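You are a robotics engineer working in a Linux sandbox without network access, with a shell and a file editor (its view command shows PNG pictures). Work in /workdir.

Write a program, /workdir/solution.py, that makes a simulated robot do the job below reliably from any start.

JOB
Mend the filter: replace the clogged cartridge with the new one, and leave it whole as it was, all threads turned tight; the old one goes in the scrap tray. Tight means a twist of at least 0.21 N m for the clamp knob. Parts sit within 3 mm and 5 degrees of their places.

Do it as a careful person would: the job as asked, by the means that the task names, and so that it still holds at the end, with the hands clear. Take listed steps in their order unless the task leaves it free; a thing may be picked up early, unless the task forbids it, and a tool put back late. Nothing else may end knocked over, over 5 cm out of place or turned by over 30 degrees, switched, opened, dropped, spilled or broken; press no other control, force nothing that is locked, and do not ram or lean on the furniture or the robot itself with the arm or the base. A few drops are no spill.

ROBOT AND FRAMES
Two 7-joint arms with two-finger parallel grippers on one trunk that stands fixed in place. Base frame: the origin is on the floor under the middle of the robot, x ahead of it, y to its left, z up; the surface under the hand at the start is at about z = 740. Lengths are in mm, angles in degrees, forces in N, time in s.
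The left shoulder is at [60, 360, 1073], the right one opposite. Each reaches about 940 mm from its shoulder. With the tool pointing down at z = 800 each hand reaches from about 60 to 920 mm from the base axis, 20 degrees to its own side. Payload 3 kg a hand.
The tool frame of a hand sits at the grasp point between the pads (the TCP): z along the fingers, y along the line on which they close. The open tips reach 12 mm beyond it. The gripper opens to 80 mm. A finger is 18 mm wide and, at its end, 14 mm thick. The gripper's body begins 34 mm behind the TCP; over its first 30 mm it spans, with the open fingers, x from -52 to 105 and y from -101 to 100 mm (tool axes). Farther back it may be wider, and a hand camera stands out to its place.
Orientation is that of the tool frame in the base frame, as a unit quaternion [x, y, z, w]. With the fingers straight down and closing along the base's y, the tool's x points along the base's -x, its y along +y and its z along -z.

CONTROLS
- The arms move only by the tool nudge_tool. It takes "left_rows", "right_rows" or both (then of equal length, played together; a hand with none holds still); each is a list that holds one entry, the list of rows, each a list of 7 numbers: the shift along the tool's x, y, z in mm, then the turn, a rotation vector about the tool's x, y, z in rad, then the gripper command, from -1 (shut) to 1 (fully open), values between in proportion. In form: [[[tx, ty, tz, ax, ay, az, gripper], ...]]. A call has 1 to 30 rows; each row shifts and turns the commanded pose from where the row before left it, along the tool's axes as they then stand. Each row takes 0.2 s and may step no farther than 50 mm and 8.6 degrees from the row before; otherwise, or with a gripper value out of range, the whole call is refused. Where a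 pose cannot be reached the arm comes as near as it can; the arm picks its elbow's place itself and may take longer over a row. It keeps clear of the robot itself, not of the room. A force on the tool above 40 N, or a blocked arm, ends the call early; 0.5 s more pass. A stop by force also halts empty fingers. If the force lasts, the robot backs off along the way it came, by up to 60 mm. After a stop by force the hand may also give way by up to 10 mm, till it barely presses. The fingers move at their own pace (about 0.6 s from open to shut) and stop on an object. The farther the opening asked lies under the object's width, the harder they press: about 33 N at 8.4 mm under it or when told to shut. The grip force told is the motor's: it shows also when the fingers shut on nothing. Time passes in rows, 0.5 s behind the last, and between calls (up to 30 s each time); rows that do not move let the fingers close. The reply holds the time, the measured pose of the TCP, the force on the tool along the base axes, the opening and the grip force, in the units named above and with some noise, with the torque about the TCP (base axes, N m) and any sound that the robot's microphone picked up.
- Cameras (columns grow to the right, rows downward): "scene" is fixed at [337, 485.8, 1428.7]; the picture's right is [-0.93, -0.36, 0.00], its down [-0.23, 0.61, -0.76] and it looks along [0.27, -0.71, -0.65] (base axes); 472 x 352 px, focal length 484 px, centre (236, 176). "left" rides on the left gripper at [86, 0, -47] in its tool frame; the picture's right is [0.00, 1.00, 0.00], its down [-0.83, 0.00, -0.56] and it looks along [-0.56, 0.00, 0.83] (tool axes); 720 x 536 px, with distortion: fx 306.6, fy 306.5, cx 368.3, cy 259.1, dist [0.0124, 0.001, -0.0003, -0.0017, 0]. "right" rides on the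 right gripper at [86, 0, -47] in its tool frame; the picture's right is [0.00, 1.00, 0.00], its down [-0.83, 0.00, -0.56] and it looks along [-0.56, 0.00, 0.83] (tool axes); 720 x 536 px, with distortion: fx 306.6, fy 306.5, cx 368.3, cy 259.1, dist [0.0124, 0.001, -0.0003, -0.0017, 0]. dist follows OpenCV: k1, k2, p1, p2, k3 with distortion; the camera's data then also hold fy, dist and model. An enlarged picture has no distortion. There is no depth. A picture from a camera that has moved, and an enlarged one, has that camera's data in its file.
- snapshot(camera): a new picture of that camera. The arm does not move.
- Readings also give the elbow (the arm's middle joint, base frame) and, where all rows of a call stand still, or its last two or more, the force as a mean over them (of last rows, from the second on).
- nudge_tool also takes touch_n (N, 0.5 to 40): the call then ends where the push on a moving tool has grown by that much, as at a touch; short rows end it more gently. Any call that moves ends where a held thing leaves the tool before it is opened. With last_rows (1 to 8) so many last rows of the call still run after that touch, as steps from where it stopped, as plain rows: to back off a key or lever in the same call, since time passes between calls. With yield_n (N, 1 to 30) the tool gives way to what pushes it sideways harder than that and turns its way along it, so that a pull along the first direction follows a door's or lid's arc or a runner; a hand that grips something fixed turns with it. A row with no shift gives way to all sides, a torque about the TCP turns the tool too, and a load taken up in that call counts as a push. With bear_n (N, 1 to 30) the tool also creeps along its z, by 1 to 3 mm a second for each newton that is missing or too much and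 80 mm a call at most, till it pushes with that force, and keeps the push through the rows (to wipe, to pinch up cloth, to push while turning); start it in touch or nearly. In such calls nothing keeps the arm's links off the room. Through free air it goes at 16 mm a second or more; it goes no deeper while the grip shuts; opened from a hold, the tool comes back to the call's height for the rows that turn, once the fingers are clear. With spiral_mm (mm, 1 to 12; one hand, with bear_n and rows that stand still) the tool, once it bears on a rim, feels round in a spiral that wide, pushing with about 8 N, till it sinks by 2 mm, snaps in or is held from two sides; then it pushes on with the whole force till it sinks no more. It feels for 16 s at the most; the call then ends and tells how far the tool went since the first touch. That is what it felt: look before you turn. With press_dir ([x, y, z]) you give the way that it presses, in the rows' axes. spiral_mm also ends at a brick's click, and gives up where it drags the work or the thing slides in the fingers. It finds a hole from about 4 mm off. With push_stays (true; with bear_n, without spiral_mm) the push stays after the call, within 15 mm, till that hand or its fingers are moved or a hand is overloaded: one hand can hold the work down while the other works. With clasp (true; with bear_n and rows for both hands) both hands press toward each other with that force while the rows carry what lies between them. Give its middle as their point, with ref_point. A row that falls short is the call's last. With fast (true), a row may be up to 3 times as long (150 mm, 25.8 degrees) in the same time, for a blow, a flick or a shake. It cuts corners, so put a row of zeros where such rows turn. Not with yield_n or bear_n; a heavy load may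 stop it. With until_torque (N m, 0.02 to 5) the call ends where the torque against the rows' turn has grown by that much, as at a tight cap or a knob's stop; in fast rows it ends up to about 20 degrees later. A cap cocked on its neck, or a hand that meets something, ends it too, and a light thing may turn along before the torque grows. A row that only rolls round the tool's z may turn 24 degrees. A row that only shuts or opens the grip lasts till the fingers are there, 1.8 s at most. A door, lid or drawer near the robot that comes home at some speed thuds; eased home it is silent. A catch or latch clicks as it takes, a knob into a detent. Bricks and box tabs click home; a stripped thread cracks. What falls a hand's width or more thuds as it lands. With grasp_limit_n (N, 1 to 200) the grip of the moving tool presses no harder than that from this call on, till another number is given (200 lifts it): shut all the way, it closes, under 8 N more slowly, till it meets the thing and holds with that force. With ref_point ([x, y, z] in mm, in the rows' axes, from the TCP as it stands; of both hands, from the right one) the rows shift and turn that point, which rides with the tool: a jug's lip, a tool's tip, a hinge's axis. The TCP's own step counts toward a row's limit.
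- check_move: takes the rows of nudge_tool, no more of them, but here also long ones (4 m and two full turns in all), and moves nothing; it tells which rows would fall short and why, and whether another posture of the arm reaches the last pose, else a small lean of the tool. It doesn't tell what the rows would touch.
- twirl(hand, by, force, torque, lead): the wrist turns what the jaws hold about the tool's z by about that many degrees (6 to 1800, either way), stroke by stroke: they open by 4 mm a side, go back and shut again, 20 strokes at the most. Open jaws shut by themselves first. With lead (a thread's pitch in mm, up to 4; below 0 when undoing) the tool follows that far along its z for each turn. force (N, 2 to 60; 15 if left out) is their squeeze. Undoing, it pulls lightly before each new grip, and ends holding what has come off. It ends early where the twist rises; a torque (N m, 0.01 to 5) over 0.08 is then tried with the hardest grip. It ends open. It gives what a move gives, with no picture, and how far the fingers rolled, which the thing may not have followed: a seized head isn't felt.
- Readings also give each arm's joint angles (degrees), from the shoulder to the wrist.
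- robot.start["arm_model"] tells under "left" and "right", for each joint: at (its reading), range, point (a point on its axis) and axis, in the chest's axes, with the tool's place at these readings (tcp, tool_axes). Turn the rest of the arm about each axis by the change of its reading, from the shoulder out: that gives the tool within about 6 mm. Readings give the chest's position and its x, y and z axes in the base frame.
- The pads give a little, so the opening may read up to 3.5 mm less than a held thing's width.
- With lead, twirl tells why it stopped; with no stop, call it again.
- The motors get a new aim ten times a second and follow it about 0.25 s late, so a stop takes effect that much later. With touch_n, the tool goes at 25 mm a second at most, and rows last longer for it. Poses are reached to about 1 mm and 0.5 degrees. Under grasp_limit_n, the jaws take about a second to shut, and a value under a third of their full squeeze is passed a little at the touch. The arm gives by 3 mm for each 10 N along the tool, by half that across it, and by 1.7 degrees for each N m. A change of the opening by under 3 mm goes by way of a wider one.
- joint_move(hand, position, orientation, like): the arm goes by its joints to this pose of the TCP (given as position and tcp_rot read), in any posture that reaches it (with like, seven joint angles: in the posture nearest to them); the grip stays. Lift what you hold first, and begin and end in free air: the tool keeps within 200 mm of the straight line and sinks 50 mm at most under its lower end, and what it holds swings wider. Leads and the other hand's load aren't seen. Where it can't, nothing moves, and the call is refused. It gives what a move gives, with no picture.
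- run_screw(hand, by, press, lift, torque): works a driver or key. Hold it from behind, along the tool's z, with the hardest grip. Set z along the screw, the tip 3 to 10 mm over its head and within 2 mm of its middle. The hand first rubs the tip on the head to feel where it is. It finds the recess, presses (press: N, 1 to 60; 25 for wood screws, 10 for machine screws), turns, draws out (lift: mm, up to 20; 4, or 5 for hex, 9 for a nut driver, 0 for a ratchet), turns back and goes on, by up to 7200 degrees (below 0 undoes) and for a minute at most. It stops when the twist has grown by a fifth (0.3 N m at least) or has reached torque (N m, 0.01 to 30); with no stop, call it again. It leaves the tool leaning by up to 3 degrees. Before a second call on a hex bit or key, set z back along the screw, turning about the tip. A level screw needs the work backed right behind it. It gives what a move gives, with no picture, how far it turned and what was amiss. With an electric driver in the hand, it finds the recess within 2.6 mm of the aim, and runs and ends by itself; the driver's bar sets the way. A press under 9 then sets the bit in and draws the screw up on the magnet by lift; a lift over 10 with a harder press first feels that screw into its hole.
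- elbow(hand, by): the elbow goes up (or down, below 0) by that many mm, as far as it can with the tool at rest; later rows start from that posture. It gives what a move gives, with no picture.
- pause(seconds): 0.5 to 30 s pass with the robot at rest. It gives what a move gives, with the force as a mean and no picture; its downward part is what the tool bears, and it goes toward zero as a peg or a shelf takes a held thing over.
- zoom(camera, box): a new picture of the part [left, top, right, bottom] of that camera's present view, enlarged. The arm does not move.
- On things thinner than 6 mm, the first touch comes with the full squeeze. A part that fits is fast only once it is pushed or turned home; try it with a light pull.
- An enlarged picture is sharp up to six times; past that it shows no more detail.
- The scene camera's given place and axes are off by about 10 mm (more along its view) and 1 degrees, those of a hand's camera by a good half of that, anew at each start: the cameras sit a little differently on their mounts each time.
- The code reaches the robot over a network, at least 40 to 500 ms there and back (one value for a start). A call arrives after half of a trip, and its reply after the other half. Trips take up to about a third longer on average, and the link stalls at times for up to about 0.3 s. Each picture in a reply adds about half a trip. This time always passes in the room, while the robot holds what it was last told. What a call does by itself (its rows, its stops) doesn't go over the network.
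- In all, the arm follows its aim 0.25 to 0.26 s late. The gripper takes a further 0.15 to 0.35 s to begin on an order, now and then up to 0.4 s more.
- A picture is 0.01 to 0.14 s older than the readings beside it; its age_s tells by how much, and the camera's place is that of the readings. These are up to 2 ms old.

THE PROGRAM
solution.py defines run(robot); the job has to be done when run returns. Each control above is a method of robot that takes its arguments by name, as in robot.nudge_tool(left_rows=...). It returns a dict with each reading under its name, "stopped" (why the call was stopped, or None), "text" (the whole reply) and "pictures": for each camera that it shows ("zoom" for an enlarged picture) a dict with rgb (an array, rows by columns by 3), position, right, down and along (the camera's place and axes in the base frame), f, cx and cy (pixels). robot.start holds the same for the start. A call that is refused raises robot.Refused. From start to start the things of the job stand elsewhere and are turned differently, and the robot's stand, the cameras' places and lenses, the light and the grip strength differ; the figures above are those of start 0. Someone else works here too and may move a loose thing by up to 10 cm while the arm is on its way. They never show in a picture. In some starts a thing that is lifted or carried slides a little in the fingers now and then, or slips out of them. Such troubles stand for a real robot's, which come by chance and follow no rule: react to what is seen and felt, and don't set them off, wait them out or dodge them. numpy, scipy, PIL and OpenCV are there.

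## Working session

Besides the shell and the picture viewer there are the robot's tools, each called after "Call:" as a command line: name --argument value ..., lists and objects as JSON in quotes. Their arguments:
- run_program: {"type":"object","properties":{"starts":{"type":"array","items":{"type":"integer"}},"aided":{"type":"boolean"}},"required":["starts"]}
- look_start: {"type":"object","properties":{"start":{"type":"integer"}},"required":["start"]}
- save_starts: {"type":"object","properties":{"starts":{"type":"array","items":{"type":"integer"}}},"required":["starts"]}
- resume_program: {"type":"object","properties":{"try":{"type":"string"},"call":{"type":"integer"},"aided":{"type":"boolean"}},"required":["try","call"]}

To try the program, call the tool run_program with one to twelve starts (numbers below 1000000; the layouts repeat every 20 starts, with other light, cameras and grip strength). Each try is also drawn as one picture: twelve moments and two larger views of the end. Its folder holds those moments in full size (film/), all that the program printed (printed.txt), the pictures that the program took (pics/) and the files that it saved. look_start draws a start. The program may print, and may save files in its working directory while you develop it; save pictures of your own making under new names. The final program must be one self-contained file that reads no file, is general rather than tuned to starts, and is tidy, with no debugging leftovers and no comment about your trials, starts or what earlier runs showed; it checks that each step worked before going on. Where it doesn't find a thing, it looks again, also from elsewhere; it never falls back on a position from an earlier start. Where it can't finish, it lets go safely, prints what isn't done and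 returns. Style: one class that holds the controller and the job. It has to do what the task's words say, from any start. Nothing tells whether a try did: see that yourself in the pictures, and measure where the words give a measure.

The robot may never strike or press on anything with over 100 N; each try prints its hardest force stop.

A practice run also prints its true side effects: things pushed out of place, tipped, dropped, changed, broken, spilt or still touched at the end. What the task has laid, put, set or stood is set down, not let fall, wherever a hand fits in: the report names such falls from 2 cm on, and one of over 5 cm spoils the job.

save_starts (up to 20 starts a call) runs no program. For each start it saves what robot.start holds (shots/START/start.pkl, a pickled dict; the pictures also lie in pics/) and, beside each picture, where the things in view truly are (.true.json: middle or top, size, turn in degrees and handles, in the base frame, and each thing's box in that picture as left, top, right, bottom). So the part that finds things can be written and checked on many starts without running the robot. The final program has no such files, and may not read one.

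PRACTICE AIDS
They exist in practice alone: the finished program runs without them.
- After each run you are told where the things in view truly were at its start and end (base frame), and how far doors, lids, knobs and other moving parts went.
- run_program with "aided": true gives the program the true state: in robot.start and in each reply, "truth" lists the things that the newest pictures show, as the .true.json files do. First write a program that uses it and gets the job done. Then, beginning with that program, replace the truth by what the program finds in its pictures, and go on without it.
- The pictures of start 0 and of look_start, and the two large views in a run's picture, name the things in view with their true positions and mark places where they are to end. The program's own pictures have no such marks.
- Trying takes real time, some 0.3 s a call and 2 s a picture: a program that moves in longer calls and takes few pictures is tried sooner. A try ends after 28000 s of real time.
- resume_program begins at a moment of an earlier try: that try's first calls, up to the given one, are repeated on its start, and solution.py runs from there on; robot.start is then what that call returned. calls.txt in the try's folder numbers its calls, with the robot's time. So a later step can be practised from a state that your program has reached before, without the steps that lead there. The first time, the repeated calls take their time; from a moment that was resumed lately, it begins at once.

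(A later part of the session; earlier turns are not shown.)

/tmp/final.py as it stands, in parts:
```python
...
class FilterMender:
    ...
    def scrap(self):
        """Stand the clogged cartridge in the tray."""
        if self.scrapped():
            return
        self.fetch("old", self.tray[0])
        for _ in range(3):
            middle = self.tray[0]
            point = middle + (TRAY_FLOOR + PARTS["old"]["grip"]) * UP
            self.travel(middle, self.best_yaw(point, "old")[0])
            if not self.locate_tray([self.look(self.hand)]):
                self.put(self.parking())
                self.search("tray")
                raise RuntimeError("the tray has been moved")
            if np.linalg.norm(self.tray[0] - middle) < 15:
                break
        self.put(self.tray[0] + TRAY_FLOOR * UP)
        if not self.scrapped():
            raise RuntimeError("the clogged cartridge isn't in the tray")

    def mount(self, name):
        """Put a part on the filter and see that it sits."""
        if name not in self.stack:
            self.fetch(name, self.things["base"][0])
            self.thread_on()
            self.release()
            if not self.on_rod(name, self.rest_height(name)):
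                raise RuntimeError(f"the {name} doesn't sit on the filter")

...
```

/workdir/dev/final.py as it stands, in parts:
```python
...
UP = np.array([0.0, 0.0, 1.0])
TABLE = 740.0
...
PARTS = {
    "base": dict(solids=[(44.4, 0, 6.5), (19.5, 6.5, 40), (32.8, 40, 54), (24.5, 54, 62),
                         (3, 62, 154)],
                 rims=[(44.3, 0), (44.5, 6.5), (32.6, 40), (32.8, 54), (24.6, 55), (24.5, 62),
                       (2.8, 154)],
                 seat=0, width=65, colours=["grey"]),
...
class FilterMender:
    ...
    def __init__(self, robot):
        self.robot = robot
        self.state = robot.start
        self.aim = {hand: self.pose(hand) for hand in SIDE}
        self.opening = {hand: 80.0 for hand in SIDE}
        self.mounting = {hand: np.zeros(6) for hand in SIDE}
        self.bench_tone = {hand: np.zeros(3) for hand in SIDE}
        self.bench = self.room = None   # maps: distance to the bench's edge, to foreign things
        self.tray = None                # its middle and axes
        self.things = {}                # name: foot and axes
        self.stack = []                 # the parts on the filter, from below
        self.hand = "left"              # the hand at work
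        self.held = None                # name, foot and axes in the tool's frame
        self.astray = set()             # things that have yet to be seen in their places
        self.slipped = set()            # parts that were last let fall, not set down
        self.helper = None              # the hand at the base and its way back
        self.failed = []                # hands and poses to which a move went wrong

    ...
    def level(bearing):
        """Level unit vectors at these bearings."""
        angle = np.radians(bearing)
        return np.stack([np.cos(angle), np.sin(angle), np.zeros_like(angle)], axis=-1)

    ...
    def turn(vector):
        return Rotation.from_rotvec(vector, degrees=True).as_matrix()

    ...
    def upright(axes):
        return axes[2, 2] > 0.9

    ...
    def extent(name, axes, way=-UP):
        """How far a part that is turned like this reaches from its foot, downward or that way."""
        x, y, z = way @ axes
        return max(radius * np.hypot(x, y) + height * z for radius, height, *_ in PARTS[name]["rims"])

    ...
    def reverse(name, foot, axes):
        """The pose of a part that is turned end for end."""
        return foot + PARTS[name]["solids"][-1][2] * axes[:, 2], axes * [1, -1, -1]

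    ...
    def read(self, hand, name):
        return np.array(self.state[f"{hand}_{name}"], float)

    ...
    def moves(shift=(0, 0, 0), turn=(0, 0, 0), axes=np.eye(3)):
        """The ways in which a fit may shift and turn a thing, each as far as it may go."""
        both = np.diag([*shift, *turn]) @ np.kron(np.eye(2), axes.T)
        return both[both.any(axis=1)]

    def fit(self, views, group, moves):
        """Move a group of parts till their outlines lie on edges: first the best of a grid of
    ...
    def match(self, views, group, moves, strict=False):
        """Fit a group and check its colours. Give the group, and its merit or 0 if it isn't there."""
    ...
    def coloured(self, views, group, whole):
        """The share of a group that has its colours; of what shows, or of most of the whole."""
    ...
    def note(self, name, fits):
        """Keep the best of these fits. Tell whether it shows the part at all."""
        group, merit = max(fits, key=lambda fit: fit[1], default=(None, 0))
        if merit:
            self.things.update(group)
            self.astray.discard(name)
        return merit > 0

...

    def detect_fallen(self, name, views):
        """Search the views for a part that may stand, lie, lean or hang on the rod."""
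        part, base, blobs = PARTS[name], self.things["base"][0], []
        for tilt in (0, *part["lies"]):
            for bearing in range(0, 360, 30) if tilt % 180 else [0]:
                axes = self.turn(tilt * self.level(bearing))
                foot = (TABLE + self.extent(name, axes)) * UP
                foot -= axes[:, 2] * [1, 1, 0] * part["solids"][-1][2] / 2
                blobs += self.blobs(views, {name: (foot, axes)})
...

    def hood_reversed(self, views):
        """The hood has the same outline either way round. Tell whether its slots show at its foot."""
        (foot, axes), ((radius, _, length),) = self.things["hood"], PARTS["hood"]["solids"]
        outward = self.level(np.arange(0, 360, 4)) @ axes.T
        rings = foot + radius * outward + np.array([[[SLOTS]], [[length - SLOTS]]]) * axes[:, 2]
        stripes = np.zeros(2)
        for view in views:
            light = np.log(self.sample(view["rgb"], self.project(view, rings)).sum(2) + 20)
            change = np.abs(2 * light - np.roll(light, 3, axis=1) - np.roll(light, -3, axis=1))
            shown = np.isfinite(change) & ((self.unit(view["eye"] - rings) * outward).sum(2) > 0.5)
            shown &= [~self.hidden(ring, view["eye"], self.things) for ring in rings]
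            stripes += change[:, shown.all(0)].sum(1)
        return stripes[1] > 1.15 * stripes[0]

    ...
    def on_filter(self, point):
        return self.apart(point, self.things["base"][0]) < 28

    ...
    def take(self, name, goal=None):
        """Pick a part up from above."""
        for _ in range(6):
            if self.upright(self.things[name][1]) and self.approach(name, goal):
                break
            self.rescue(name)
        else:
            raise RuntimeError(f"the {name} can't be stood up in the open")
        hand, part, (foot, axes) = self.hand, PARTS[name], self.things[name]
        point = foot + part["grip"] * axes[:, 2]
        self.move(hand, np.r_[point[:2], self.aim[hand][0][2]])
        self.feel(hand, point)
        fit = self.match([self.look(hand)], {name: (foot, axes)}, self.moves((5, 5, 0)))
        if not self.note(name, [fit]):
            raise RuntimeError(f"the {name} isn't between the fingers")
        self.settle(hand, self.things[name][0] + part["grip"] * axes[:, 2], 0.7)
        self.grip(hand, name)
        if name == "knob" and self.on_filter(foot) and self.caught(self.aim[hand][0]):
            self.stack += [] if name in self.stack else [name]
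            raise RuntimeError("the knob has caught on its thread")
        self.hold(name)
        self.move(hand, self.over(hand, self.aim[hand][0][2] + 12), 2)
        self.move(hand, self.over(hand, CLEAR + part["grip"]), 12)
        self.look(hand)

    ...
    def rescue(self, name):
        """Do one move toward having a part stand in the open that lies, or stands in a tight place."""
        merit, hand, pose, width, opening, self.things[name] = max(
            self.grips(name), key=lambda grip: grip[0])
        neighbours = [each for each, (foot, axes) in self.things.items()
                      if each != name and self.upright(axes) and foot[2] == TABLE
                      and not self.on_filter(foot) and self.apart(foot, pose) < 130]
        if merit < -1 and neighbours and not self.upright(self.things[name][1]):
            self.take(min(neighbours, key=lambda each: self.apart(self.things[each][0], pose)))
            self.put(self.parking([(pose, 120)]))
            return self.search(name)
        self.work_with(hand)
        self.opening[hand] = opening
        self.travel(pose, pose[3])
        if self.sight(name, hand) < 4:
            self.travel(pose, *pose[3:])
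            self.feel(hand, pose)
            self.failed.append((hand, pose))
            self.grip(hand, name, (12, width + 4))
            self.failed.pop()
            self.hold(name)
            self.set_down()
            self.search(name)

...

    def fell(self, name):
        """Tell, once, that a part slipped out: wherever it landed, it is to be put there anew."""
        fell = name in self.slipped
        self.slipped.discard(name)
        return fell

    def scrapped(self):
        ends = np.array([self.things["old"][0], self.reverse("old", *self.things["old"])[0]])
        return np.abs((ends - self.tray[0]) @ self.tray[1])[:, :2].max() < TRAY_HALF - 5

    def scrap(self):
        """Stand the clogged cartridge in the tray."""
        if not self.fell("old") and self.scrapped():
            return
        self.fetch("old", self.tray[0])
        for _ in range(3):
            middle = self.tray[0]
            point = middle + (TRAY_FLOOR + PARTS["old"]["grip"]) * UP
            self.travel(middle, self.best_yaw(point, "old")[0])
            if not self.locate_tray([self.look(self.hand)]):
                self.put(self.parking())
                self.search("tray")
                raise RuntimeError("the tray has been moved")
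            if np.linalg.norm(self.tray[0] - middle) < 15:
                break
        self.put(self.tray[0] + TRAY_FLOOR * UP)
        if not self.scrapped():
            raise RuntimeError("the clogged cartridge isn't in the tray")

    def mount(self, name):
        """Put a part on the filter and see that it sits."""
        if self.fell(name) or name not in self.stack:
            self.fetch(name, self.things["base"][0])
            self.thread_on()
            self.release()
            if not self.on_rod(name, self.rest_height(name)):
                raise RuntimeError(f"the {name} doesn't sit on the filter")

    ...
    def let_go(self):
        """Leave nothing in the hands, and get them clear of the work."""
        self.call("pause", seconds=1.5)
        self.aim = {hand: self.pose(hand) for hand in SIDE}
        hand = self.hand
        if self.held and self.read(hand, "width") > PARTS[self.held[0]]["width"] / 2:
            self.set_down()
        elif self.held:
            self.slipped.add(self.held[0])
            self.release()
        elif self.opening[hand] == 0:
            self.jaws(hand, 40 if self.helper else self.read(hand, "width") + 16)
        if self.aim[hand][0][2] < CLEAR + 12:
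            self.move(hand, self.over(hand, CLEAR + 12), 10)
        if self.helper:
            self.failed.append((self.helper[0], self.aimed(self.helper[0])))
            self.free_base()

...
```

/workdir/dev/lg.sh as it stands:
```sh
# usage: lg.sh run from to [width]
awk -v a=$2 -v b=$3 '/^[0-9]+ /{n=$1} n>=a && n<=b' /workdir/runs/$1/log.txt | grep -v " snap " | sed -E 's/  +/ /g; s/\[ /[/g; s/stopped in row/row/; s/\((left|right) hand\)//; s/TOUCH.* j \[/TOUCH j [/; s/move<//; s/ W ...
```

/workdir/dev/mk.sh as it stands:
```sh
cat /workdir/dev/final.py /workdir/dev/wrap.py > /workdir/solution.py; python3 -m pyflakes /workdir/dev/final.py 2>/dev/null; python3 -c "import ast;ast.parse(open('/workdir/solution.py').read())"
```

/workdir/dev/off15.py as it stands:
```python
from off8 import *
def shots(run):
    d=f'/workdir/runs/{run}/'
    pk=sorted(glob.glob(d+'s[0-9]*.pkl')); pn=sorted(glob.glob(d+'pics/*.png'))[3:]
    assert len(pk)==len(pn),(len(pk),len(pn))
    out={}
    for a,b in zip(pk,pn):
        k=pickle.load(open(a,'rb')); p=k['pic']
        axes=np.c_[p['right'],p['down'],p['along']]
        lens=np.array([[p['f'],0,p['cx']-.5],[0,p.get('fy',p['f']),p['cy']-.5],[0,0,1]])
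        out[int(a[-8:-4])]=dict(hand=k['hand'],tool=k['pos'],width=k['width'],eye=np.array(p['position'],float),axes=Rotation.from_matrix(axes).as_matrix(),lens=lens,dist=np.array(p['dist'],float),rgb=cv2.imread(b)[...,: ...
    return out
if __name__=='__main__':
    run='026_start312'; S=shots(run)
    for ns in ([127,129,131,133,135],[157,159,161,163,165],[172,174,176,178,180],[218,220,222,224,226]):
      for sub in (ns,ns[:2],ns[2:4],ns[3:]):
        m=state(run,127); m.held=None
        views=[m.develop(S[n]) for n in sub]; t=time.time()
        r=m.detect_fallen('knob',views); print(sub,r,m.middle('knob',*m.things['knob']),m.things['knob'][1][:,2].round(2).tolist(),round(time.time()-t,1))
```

```bash
cd /workdir/dev; python3 - <<'E'
s=open('final.py').read()
def rep(a,b):
    global s
    assert s.count(a)==1,(s.count(a),a)
    s=s.replace(a,b)
i=s.index('    def detect_fallen(self'); j=s.index('    def hood_reversed(')
s=s[:i]+'''    def resting_places(self, name, views, tilt):
        """Where a part that rests at this tilt would have its colours: (score, group) each."""
        on_hood = np.r_[self.things["base"][0][:2], PARTS["knob"]["seat"]]
        for bearing in range(0, 360, 30) if tilt % 180 else [0]:
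            axes = self.turn(tilt * self.level(bearing))
            foot = (TABLE + self.extent(name, axes)) * UP - self.middle(name, 0, axes) * [1, 1, 0]
            yield from self.blobs(views, {name: (foot, axes)})
            # The knob is small enough to stay on the hood, beside the rod.
            for side in range(0, 360, 60) if name == "knob" else ():
                group = {name: (foot + on_hood + 20 * self.level(side), axes)}
                yield 1.3 * self.coloured(views, group, True), group

    def possible(self, name, foot, axes):
        """Tell whether a part can be there: neither sunk in the bench nor in the base."""
        middle = self.middle(name, foot, axes)
        return (foot[2] - self.extent(name, axes) > TABLE - 4
                and (middle[2] > TABLE + 50 or not self.on_filter(middle)))

    def detect_fallen(self, name, views):
        """Search the views for a part that may stand, lie, lean or hang on the rod."""
        hanging = [{name: (self.things["base"][0] + height * UP, np.eye(3))}
                   for height in np.arange(PARTS[name]["seat"], 160, 12)]
        kinds = [[self.fit(views, group, self.moves((14, 14, 7), (14, 14, 0)))
                  for group in hanging if self.coloured(views, group, True) > 0.5]]
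        for tilt in (0, *PARTS[name]["lies"]):
            blobs = sorted(self.resting_places(name, views, tilt), key=lambda blob: -blob[0])
            kinds.append([self.fit(views, group, self.moves((12, 12, 0), (0, 0, 20)))
                          for _, group in blobs[:20 if tilt % 180 else 5]])
        fits = []
        for guesses in kinds:
            for group, _ in sorted(guesses, key=lambda guess: -guess[1])[:3]:
                leaning, merit = self.match(
                    views, group, self.moves((4, 4, 4), (12, 12, 0), group[name][1]), True)
                # A part is only taken to lean on something if that fits clearly better.
                fits += [self.match(views, group, self.moves((4, 4, 0)), True), (leaning, 0.85 * merit)]
        if not self.note(name, [fit for fit in fits if self.possible(name, *fit[0][name])]):
            return False
        if name == "hood" and self.hood_reversed(views):
            self.things[name] = self.reverse(name, *self.things[name])
        return True

'''+s[j:]
rep('''self.upright(axes) and foot[2] == TABLE''','''self.upright(axes) and foot[2] < TABLE + 2''')
rep('''        if not self.note(name, [fit]):
            raise RuntimeError(f"the {name} isn't between the fingers")
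''','''        if not self.note(name, [fit]):
            self.astray.add(name)
            raise RuntimeError(f"the {name} isn't between the fingers")
''')
rep('''        self.slipped = set()            # parts that were last let fall, not set down
''','')
rep('''    def fell(self, name):
        """Tell, once, that a part slipped out: wherever it landed, it is to be put there anew."""
        fell = name in self.slipped
        self.slipped.discard(name)
        return fell

''','')
rep('''if not self.fell("old") and self.scrapped():''','if self.scrapped():')
rep('''if self.fell(name) or name not in self.stack:''','if name not in self.stack:')
rep('''            self.slipped.add(self.held[0])
''','')
open('final.py','w').write(s)
E
cd ..; sh dev/lg.sh 028_start319 150 157 130 | sed -E 's/ j \[.*//'; sh dev/lg.sh 028_start319 260 268 130 | sed -E 's/ j \[.*//';  grep -E "fallen plate" runs/028_start319/log.txt runs/028_start315/log.txt | cut -c1-150; sh dev/lg.sh 028_start315 299 307 130 | sed -E 's/ j \[.*//'; cd dev; OMP_NUM_THREADS=1 OPENBLAS_NUM_THREADS=1 timeout 570 python3 off16.py 028 > e1_028.txt 2>&1; cut -d' ' -f1 e1_028.txt | sort | uniq -c; grep -v "^ok" e1_028.txt
```

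```text
150 t349 settle<take l [537.7 49.9 882.2] [-3. 0.] F [0. 0. -0.1] Tz -0.03 w 74.8
151 t350 settle<take l [535.8 48.7 882.3] [-3. 0.] F [-0.1 -0. -0.2] Tz -0.07 w 74.8
152 t352 settle<take l [536.4 49.6 883.1] [-3. 0.] F [0.2 0.4 -0.2] Tz 0.04 w 74.8
153 t354 jaws<grip<take l [536.9 49.1 885.2] [-3. 0.] F [-0.7 0.6 3. ] Tz 0.01 w 57.3
154 t356 take<remove l [536.4 49. 894.7] [-3. 0.] F [-0.2 0.2 -1.5] Tz 0.01 w 56.7
155 t359 take<remove l [536.2 49.8 997.8] [-3. 0.] F [0.2 0.3 -1.3] Tz 0.02 w 56.7
 match hood 0.34 0.88 NO [544.5 43.8 922.3]
MISHAP the hood doesn't sit in the fingers as it should
RECOVER {'hood'} ['old', 'plate']
157 t361 let_go<recover<recover l [536.2 49.8 997.7] [-3. 0.] F [0.1 0. -1.7] Tz -0.02 w 56.7
260 t567 release<mount l [538.3 45.2 937.3] [27. 0.] F [-0.4 0.1 0.1] Tz 0.0 w 56.5
 match base 0.78 1.0 OK [540.6 44.5 740. ]
 locate base True [540.6 44.5 740. ] ERR [0.6 -0.5 0. ] tilt 0
 match new 0.91 1.0 OK [540.4 44.9 794.2]
 on_rod new True [540.4 44.9 795. ] ERR [0.4 -0.1 0. ] tilt 0
STEP mount plate
262 t571 travel<travel l [754.1 123.7 936.5] [-49. -0.] F [0.3 0.2 0.4] Tz -0.02 w 35.6
 match plate 0.96 1.0 OK [754.2 122.8 740. ]
 locate plate True [754.2 122.8 740. ] ERR [0.2 -0.2 0. ] tilt 0
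264 t572 take<fetch l [754.1 123.7 936.4] [-49. 0.] F [-0.2 0. 0.2] Tz 0.0 w 35.6
265 t579 feel<take l [753.8 122.3 789.4] [-49. -0.] F [0.5 -1. 0.3] Tz -0.01 w 35.6
266 t581 feel<take l [753.1 122.6 760.6] [-49. 0.] F [-0. -0. 0.1] Tz 0.04 w 35.6
 match plate 0.07 0.0 NO [754.9 125.9 740. ]
MISHAP the plate isn't between the fingers
RECOVER set() ['new']
268 t584 let_go<recover<recover l [753.1 122.6 760.6] [-49. 0.] F [0.1 0. 0. ] Tz 0.0 w 35.6
299 t655 release<mount l [606.3 -8.2 936.4] [-7. 0.] F [-0.2 0.2 -0.1] Tz 0.03 w 55.5
 match base 0.81 1.0 OK [608.2 -7.8 740. ]
 locate base True [608.2 -7.8 740. ] ERR [-0.8 0.2 0. ] tilt 0
 match new 0.91 1.0 OK [607.6 -7.8 794.6]
 on_rod new True [607.6 -7.8 795. ] ERR [-0.4 0.2 0. ] tilt 180
STEP mount plate
301 t657 travel<travel l [483.2 187.6 936.8] [-7. -0.] F [-0.5 0.8 -0.3] Tz -0.02 w 35.8
 match plate 0.94 1.0 OK [483.8 188.2 740. ]
 locate plate True [483.8 188.2 740. ] ERR [-0.2 0.2 0. ] tilt 0
303 t659 take<fetch l [482.9 188.6 936.6] [-7. -0.] F [-0.1 -0.1 0.2] Tz 0.02 w 35.8
304 t665 feel<take l [483.7 187.9 790. ] [-7. -0.] F [-0.3 -0.3 0.3] Tz 0.0 w 35.8
305 t667 feel<take l [484.8 188.1 760.5] [-7. -0.] F [0.3 -0.3 -0.3] Tz -0.04 w 35.8
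 match plate 0.04 0.0 NO [484.1 187.8 740. ]
MISHAP the plate isn't between the fingers
RECOVER set() ['new']
307 t670 let_go<recover<recover l [484.8 188.1 760.5] [-7. -0.] F [-0.1 0. -0. ] Tz -0.02 w 35.8
     45 ok
      2 ok-
```

```bash
cd /workdir; wc -l dev/final.py solution.py; sed -n 1,420p dev/final.py
```

```text
  1419 dev/final.py
  1542 solution.py
  2961 total
"""Mend the oil mist filter: swap its clogged cartridge for the new one.

Knob, hood, plate and cartridge come off the filter's rod one by one and go back in the
opposite order. The filter stands loose, so one hand holds it while the other turns the knob.
Parts are found by their colours and measured by fitting their outlines to the pictures of
the hand cameras. Lengths are in mm, angles in degrees, forces in N, torques in N m.
"""

import contextlib
import itertools

import cv2
import numpy as np
from scipy import ndimage
from scipy.optimize import least_squares
from scipy.spatial.transform import Rotation

SIDE = {"left": 1, "right": -1}
UP = np.array([0.0, 0.0, 1.0])
TABLE = 740.0
SHOULDER = np.array([60.0, 360.0, 1073.0])
REACH = 765.0                   # of a hand that points down, seen from above
ARM = 708.0                     # from the shoulder to the wrist, nearly stretched
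LIMB = 400.0                    # from the elbow to the shoulder, and to the tool's axis
WRIST, CRANK = 207.0, 88.0      # the wrist lies so far behind the TCP and beside the tool's axis
CLEAR = TABLE + 185.0           # fingertips and loads pass over the filter at this height
HIGH = TABLE + 295.0            # and over everything else at this one
PITCH, STROKE = 1.0, 240.0      # of the rod's thread, and of the wrist
TIGHT = 0.38                    # well over the 0.21 asked for, as the readings are noisy
TRIES = 10                      # for each step
TRAY_HALF, TRAY_FLOOR, TRAY_RIM = 60.0, 4.0, 28.0

# Every part is round about its own z, which starts at its foot.
#   solids: (radius, from, to)         rims: sharp edges (radius, height[, depth of six lobes])
#   seat: its foot's height on the filter, entry: the height from which it is a close fit
#   grip: the TCP's height over its foot, width: what the jaws read on it
#   lies: the tilts at which it can come to lie, holds: (height, width) of slanting grips
CARTRIDGE = dict(solids=[(20.6, 0, 60)], rims=[(20.8, 0), (20.8, 55.6), (20.9, 60), (12, 60)],
                 seat=55, entry=70, grip=67, width=40.5,
                 lies=[90], holds=[(42, 40), (30, 40), (18, 40), (54, 40), (6, 40)])
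PARTS = {
    "base": dict(solids=[(44.4, 0, 6.5), (19.5, 6.5, 40), (32.8, 40, 54), (24.5, 54, 62),
                         (3, 62, 154)],
                 rims=[(44.3, 0), (44.5, 6.5), (32.6, 40), (32.8, 54), (24.6, 55), (24.5, 62),
                       (2.8, 154)],
                 seat=0, width=65, colours=["grey"]),
    "old": dict(CARTRIDGE, colours=["brown", "grey"]),
    "new": dict(CARTRIDGE, colours=["grey"]),
    "plate": dict(solids=[(21.4, 0, 3.7), (9, 3.7, 22)],
                  rims=[(21.3, 0), (21.4, 3.7), (9, 4), (9, 22), (3.5, 22)],
                  seat=115, entry=159, grip=20, width=17.5, colours=["brass"],
                  lies=[125, 180], holds=[(2, 43), (26, 17.5)]),
    "hood": dict(solids=[(29, 0, 88)], rims=[(29, 0), (29, 88), (3.6, 88)],
                 seat=55, entry=75, grip=73, width=57, colours=["blue"],
                 lies=[90], holds=[(74, 57), (44, 57), (14, 57), (82, 57), (6, 57)]),
    "knob": dict(solids=[(9, 0, 15), (15.2, 15, 27.5)],
                 rims=[(8.8, 0), (16.4, 15.5, 1), (16.5, 26.2, 1), (14.6, 28, 1)],
                 seat=143, entry=159, grip=24, width=32.5, colours=["black"],
                 lies=[64, 90, 180], holds=[(21, 32.5)]),
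}
THREAD = 6.0                    # the loose knob rests this far over its seat
SLOTS = 71.0                    # the height of the ring of slots in the hood

# Bounds on the logarithms of brightness, blue over red and green over both, less the bench's.
COLOURS = {
    "bench": ((-0.8, -0.14, -0.06), (0.45, 0.16, 0.06)),
    "grey": ((-9, -0.5, -0.09), (9, -0.1, 0.06)),
    "black": ((-9, -0.5, -0.09), (-0.15, -0.06, 0.06)),
    "blue": ((-9, 0.2, -0.15), (9, 9, 0.15)),
    "brass": ((-9, -9, 0.08), (9, -0.5, 9)),
    "brown": ((-9, -9, -0.4), (-0.3, -0.4, 0.25)),
    "red": ((-1.0, -9, -9), (9, -0.45, -0.14)),
}

# Poses (x, y, z, yaw, tilt) of the left hand; those of the right are their mirror images.
REST = (420, 400, 1150, 0, 0)
REST_JOINTS = [-8, -36, 1, 141, 1, 75, -7]      # of either arm there, with its elbow on top
LOOKOUTS = [(480, 170, 1120, 0, 0), (560, 60, 1070, 55, 0), (500, 130, 1090, -5, -25),
            (560, 230, 1080, -80, 15), (620, 120, 1060, -140, 0)]
HOLD_TILT = -82.0               # of the hand that holds the base
TILTS = np.arange(-50, 31, 5)   # at which a hand can work just over the bench
UPRIGHT = ((0, 0),)             # stances (added yaw, tilt) at a place: now, and maybe later

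CELL = 5.0
GRID = np.stack(np.meshgrid(np.arange(200, 1000, CELL), np.arange(-700, 700, CELL), [0.0],
                            indexing="ij"), axis=-1)[:, :, 0]


class FilterMender:
    """A step that goes wrong raises RuntimeError; the hands then let go and it is tried anew."""

    def __init__(self, robot):
        self.robot = robot
        self.state = robot.start
        self.aim = {hand: self.pose(hand) for hand in SIDE}
        self.opening = {hand: 80.0 for hand in SIDE}
        self.mounting = {hand: np.zeros(6) for hand in SIDE}
        self.bench_tone = {hand: np.zeros(3) for hand in SIDE}
        self.bench = self.room = None   # maps: distance to the bench's edge, to foreign things
        self.tray = None                # its middle and axes
        self.things = {}                # name: foot and axes
        self.stack = []                 # the parts on the filter, from below
        self.hand = "left"              # the hand at work
        self.held = None                # name, foot and axes in the tool's frame
        self.astray = set()             # things that have yet to be seen in their places
        self.helper = None              # the hand at the base and its way back
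        self.failed = []                # hands and poses to which a move went wrong

    # ------------------------------------------------------------------ geometry

    @staticmethod
    def unit(vectors):
        return vectors / (np.linalg.norm(vectors, axis=-1, keepdims=True) + 1e-12)

    @staticmethod
    def apart(points, point):
        """Distances as seen from above."""
        return np.linalg.norm(points[..., :2] - point[:2], axis=-1)

    @staticmethod
    def level(bearing):
        """Level unit vectors at these bearings."""
        angle = np.radians(bearing)
        return np.stack([np.cos(angle), np.sin(angle), np.zeros_like(angle)], axis=-1)

    @staticmethod
    def bearing(vector):
        return np.degrees(np.arctan2(vector[1], vector[0]))

    @staticmethod
    def wrap(angle):
        return (angle + 180) % 360 - 180

    @staticmethod
    def turn(vector):
        return Rotation.from_rotvec(vector, degrees=True).as_matrix()

    @staticmethod
    def frame(yaw, tilt=0.0):
        """Tool axes: the fingers lean by tilt toward the bearing yaw, away from the camera."""
        return Rotation.from_euler("ZY", [yaw, 180 - tilt], degrees=True).as_matrix()

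    @staticmethod
    def angles(axes):
        return np.degrees([np.arctan2(-axes[0, 1], axes[1, 1]),
                           np.arctan2(-axes[2, 0], -axes[2, 2])])

    @staticmethod
    def from_shoulder(hand, point):
        return point[..., :3] - SHOULDER * [1, SIDE[hand], 1]

    def azimuth(self, hand, point):
        return self.bearing(self.from_shoulder(hand, point))

    def reaches(self, hand, points):
        return self.apart(self.from_shoulder(hand, points), UP) < REACH

    @staticmethod
    def other(hand):
        return "right" if hand == "left" else "left"

    @staticmethod
    def upright(axes):
        return axes[2, 2] > 0.9

    @staticmethod
    def extent(name, axes, way=-UP):
        """How far a part that is turned like this reaches from its foot, downward or that way."""
        x, y, z = way @ axes
        return max(radius * np.hypot(x, y) + height * z for radius, height, *_ in PARTS[name]["rims"])

    @staticmethod
    def middle(name, foot, axes):
        return foot + PARTS[name]["solids"][-1][2] / 2 * axes[:, 2]

    @staticmethod
    def reverse(name, foot, axes):
        """The pose of a part that is turned end for end."""
        return foot + PARTS[name]["solids"][-1][2] * axes[:, 2], axes * [1, -1, -1]

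    def middle_yaw(self, hand, point, tilt=0.0):
        """The yaw at which the wrist is in the middle of its range."""
        return self.azimuth(hand, point) + SIDE[hand] * (120 if tilt < -60 else -45)

    # ------------------------------------------------------------------ arms

    def call(self, name, **arguments):
        try:
            reply = getattr(self.robot, name)(**arguments)
        except self.robot.Refused as refusal:
            raise RuntimeError(f"{name} was refused: {refusal}") from refusal
        if "left_position" in reply:
            self.state = reply
        return reply

    def read(self, hand, name):
        return np.array(self.state[f"{hand}_{name}"], float)

    def pose(self, hand):
        axes = Rotation.from_quat(self.read(hand, "tcp_rot")).as_matrix()
        return self.read(hand, "position"), axes

    def play(self, hand, rows, **options):
        """Run rows of shift, turn and opening. Tell whether a touch or a twist ended them."""
        for first in range(0, len(rows), 30):
            batch = np.array(rows[first:first + 30], float)
            self.opening[hand] = batch[-1, 6]
            batch[:, 6] = np.clip(batch[:, 6] / 40 - 1, -1, 1)
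            reply = self.call("nudge_tool", **{hand + "_rows": [batch.tolist()]}, **options)
            point, axes = self.aim[hand]
            for row in batch:
                point, axes = point + axes @ row[:3], axes @ self.turn(np.degrees(row[3:6]))
            self.aim[hand] = point, axes
            stopped, short = reply["stopped"], "out of reach" in reply["text"]
            if stopped or short or "bear_n" in options:
                self.aim[hand] = self.pose(hand)
            if short:
                raise RuntimeError(f"the {hand} hand can't reach")
            if stopped and "asked" not in stopped:
                raise RuntimeError(f"the {hand} hand was stopped: {stopped}")
            if stopped:
                return True
        return False

    def waypoints(self, hand, start, end, step, turn):
        """Poses (x, y, z, yaw, tilt) from start to end that keep the wrist within its range."""
        ends = np.array([start, end], float)
        for pose in ends:
            middle = self.middle_yaw(hand, pose, pose[4])
            pose[3] = middle + self.wrap(pose[3] - middle)
        way = ends[1] - ends[0]
        count = max(np.linalg.norm(way[:3]) / step, np.linalg.norm(way[3:]) / turn)
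        return np.linspace(*ends, int(count) + 2)[1:]

    def rows(self, hand, poses):
        (point, axes), rows = self.aim[hand], []
        for pose in poses:
            turned = self.frame(*pose[3:])
            rows.append(np.r_[axes.T @ (pose[:3] - point),
                              Rotation.from_matrix(axes.T @ turned).as_rotvec(),
                              self.opening[hand]])
            point, axes = pose[:3], turned
        return rows

    def aimed(self, hand):
        return np.r_[self.aim[hand][0], self.angles(self.aim[hand][1])]

    def move(self, hand, pose, step=40.0, **options):
        """Go straight to a point or a pose. Tell whether a touch ended the move."""
        if np.linalg.norm(self.aim[hand][0] - self.pose(hand)[0]) > 7:
            self.aim[hand] = self.pose(hand)
        start = self.aimed(hand)
        poses = self.waypoints(hand, start, np.r_[pose, start[len(pose):]], step, 7.5)
        self.failed.append((hand, poses[-1]))
        touched = self.play(hand, self.rows(hand, [*poses, poses[-1], poses[-1]]), **options)
        self.failed.pop()
        return touched

    def feel(self, hand, pose, step=5.0):
        """Move slowly where nothing ought to be in the way."""
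        touched = self.move(hand, pose, step, touch_n=4)
        if touched and np.linalg.norm(self.pose(hand)[0] - pose[:3]) > 2.5:
            self.failed.append((hand, np.r_[pose, self.aimed(hand)[len(pose):]]))
            raise RuntimeError(f"something is in the {hand} hand's way")

    def failures(self, hand, pose):
        """How often a move to about this place and yaw has gone wrong."""
        return sum(hand == each and self.apart(pose, aim) < 25
                   and abs(self.wrap(pose[3] - aim[3])) < 16 for each, aim in self.failed)

    def over(self, hand, height):
        return np.r_[self.aim[hand][0][:2], height]

    def settle(self, hand, point, tolerance=0.35):
        """Correct the aim till the tool truly stands over the point."""
        for _ in range(5):
            error = point - self.pose(hand)[0]
            if np.hypot(*error[:2]) < tolerance:
                break
            self.move(hand, self.aim[hand][0] + error * [0.8, 0.8, 0.5], step=3)

    def jaws(self, hand, opening):
        self.play(hand, [np.r_[np.zeros(6), min(opening, 80)]])

    def grip(self, hand, name, widths=None):
        self.jaws(hand, 0)
        least, most = widths or (PARTS[name]["width"] - 4, PARTS[name]["width"] + 4)
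        if not least < self.read(hand, "width") < most:
            raise RuntimeError(f"the {hand} hand missed the {name}")

    def roll(self, angle, step, opening=0.0, lead=0.0):
        """Rows that turn the tool about its z, clockwise as seen from behind."""
        count = int(abs(angle) / step) + 1
        return [[0, 0, lead * angle / 360 / count, 0, 0, np.radians(angle / count), opening]] * count

    def go_high(self, hand, pose):
        """Go to one of the poses over the whole bench."""
        pose = np.array(pose) * [1, SIDE[hand], 1, SIDE[hand], 1]
        if self.aim[hand][0][2] < HIGH:
            self.move(hand, self.over(hand, HIGH + 25))
        if np.abs(self.aimed(hand) - pose).max() > 5:
            self.move(hand, pose)

    def rest(self, hand):
        """Get a hand out of the way, and its elbow back on top if it has wandered."""
        try:
            self.go_high(hand, REST)
        except RuntimeError:
            if self.pose(hand)[0][2] < HIGH:
                raise
        if np.abs(self.read(hand, "joint angles") - REST_JOINTS).max() > 20:
            self.call("joint_move", hand=hand, position=[REST[0], SIDE[hand] * REST[1], REST[2]],
                      orientation=Rotation.from_matrix(self.frame(0)).as_quat().tolist(),
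                      like=REST_JOINTS)
            self.aim[hand] = self.pose(hand)

    def work_with(self, hand):
        """Make way for an empty hand, and unwind its arm if the shoulder has turned far."""
        self.rest(self.other(hand))
        if abs(self.read(hand, "joint angles")[0]) > 75:
            self.rest(hand)
        self.hand = hand

    def travel(self, point, yaw, tilt=0.0):
        """Cross to above the point, hand straight down, at a height that clears everything."""
        hand, start = self.hand, self.aimed(self.hand)
        body = self.body(self.read(hand, "width"))
        lowest = CLEAR + max(12, np.linalg.norm(self.held[1]) if self.held else 0)
        lowest += max(abs(tilt), abs(start[4])) / 3
        for height in np.arange(lowest, HIGH + 45, 20):
            risen = np.r_[start[:2], max(start[2], height), start[3:]]
            corners = [risen, [*risen[:4], 0], [*point[:2], height, yaw, 0]]
            if all(self.clearance(body, pose) > 8
                   for pose in self.waypoints(hand, *corners[1:], 30, 20)[:-1]):
                break
        for corner in (*corners, [*point[:2], height, yaw, tilt], [*point[:2], lowest, yaw, tilt]):
            way = corner - self.aimed(hand)
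            if max(*np.abs(way[:3]), *np.abs(self.wrap(way[3:]))) > 1:
                self.move(hand, corner, 20 if self.held else 40)

    # ------------------------------------------------------------------ pictures

    def snap(self, hand):
        picture = self.call("snapshot", camera=hand)["pictures"][hand]
        axes = np.c_[picture["right"], picture["down"], picture["along"]]
        # OpenCV puts the middles of pixels on whole numbers.
        lens = np.array([[picture["f"], 0, picture["cx"] - 0.5],
                         [0, picture.get("fy", picture["f"]), picture["cy"] - 0.5], [0, 0, 1]])
        return dict(hand=hand, tool=self.pose(hand), width=self.read(hand, "width"),
                    eye=np.array(picture["position"], float),
                    axes=Rotation.from_matrix(axes).as_matrix(), lens=lens,
                    dist=np.array(picture.get("dist", np.zeros(5)), float),
                    rgb=np.array(picture["rgb"], np.uint8))

    def develop(self, shot):
        """A view from the camera's true place: no distortion, and the gripper blanked out."""
        mounting, lens, rgb = self.mounting[shot["hand"]], shot["lens"], shot["rgb"]
        view = dict(hand=shot["hand"], lens=lens, eye=shot["eye"] + shot["axes"] @ mounting[:3],
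                    axes=shot["axes"] @ self.turn(mounting[3:]))
        pieces = [[(x, y, -33) for x in (-22, 22) for y in (-101, 101)]]
        for side, corners in itertools.product((-1, 1), (
                [(0, 13), (16, 13), (0, -11), (24, -11)],
                [(5, -11), (24, -11), (18, -34), (46, -34)])):
            pieces.append([(x, side * (shot["width"] / 2 + out), z)
                           for x in (-10.5, 10.5) for out, z in corners])
        gripper = np.zeros(rgb.shape[:2], np.uint8)
        for piece in pieces:
            pixels = self.project(view, shot["tool"][0] + piece @ shot["tool"][1].T)
            cv2.fillConvexPoly(gripper, cv2.convexHull(pixels.astype(np.int32)), 1)
        red, green, blue = cv2.split(np.log(np.float32(cv2.medianBlur(rgb, 5)) + 8))
        images = dict(rgb=cv2.GaussianBlur(np.float32(rgb), (0, 0), 0.7),
                      tone=cv2.merge([(red + green + blue) / 3, blue - red,
                                      green - (red + blue) / 2]))
        maps = cv2.initUndistortRectifyMap(lens, shot["dist"], None, lens, rgb.shape[1::-1],
                                           cv2.CV_32FC1)
        for key, image in images.items():
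            view[key] = cv2.remap(image, *maps, cv2.INTER_LINEAR, borderValue=(np.nan,) * 3)
            view[key][gripper > 0] = np.nan
        return view

    def look(self, hand):
        """Take a view; what the hand holds is measured in it."""
        view = self.develop(self.snap(hand))
        if self.held and hand == self.hand:
            self.measure_load(view)
        return view

    @staticmethod
    def project(view, points):
        seen = (points - view["eye"]) @ view["axes"]
        flat = seen[..., :2] / np.maximum(seen[..., 2:], 1e-3)
        return flat * view["lens"].diagonal()[:2] + view["lens"][:2, 2]

    @staticmethod
    def sample(image, pixels):
        """The image's values at these places; NaN outside it."""
        flat = np.clip(pixels.reshape(-1, 2), -9, 9999).astype(np.float32)
        block = np.pad(flat, ((0, 1000 - len(flat) % 1000), (0, 0))).reshape(-1, 1000, 2)
        values = cv2.remap(image, block, None, cv2.INTER_LINEAR, borderValue=(np.nan,) * 3)
        return values.reshape(-1, 3)[:len(flat)].reshape(*pixels.shape[:-1], 3)

    def votes(self, views, points, colours):
        """For each point: in how many views it has one of the colours, and in how many it shows."""
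        hits, shown = np.zeros((2, *points.shape[:-1]))
        for view in views:
            tone = self.sample(view["tone"], self.project(view, points))
            tone -= self.bench_tone[view["hand"]]
            hits += np.any([((tone > COLOURS[colour][0]) & (tone < COLOURS[colour][1])).all(-1)
                            for colour in colours], axis=0)
            shown += np.isfinite(tone[..., 0])
        return hits, shown

    def calibrate(self, shots):
        """Find how the cameras truly sit: rays to the same feature have to meet."""
        sift = cv2.SIFT_create(2500, contrastThreshold=0.015, enable_precise_upscale=True)
        features = {}
        for index, shot in enumerate(shots):
            keys, marks = sift.detectAndCompute(cv2.cvtColor(shot["rgb"], cv2.COLOR_RGB2GRAY), None)
            if len(keys) > 10:
                pixels = np.array([[key.pt] for key in keys])
```

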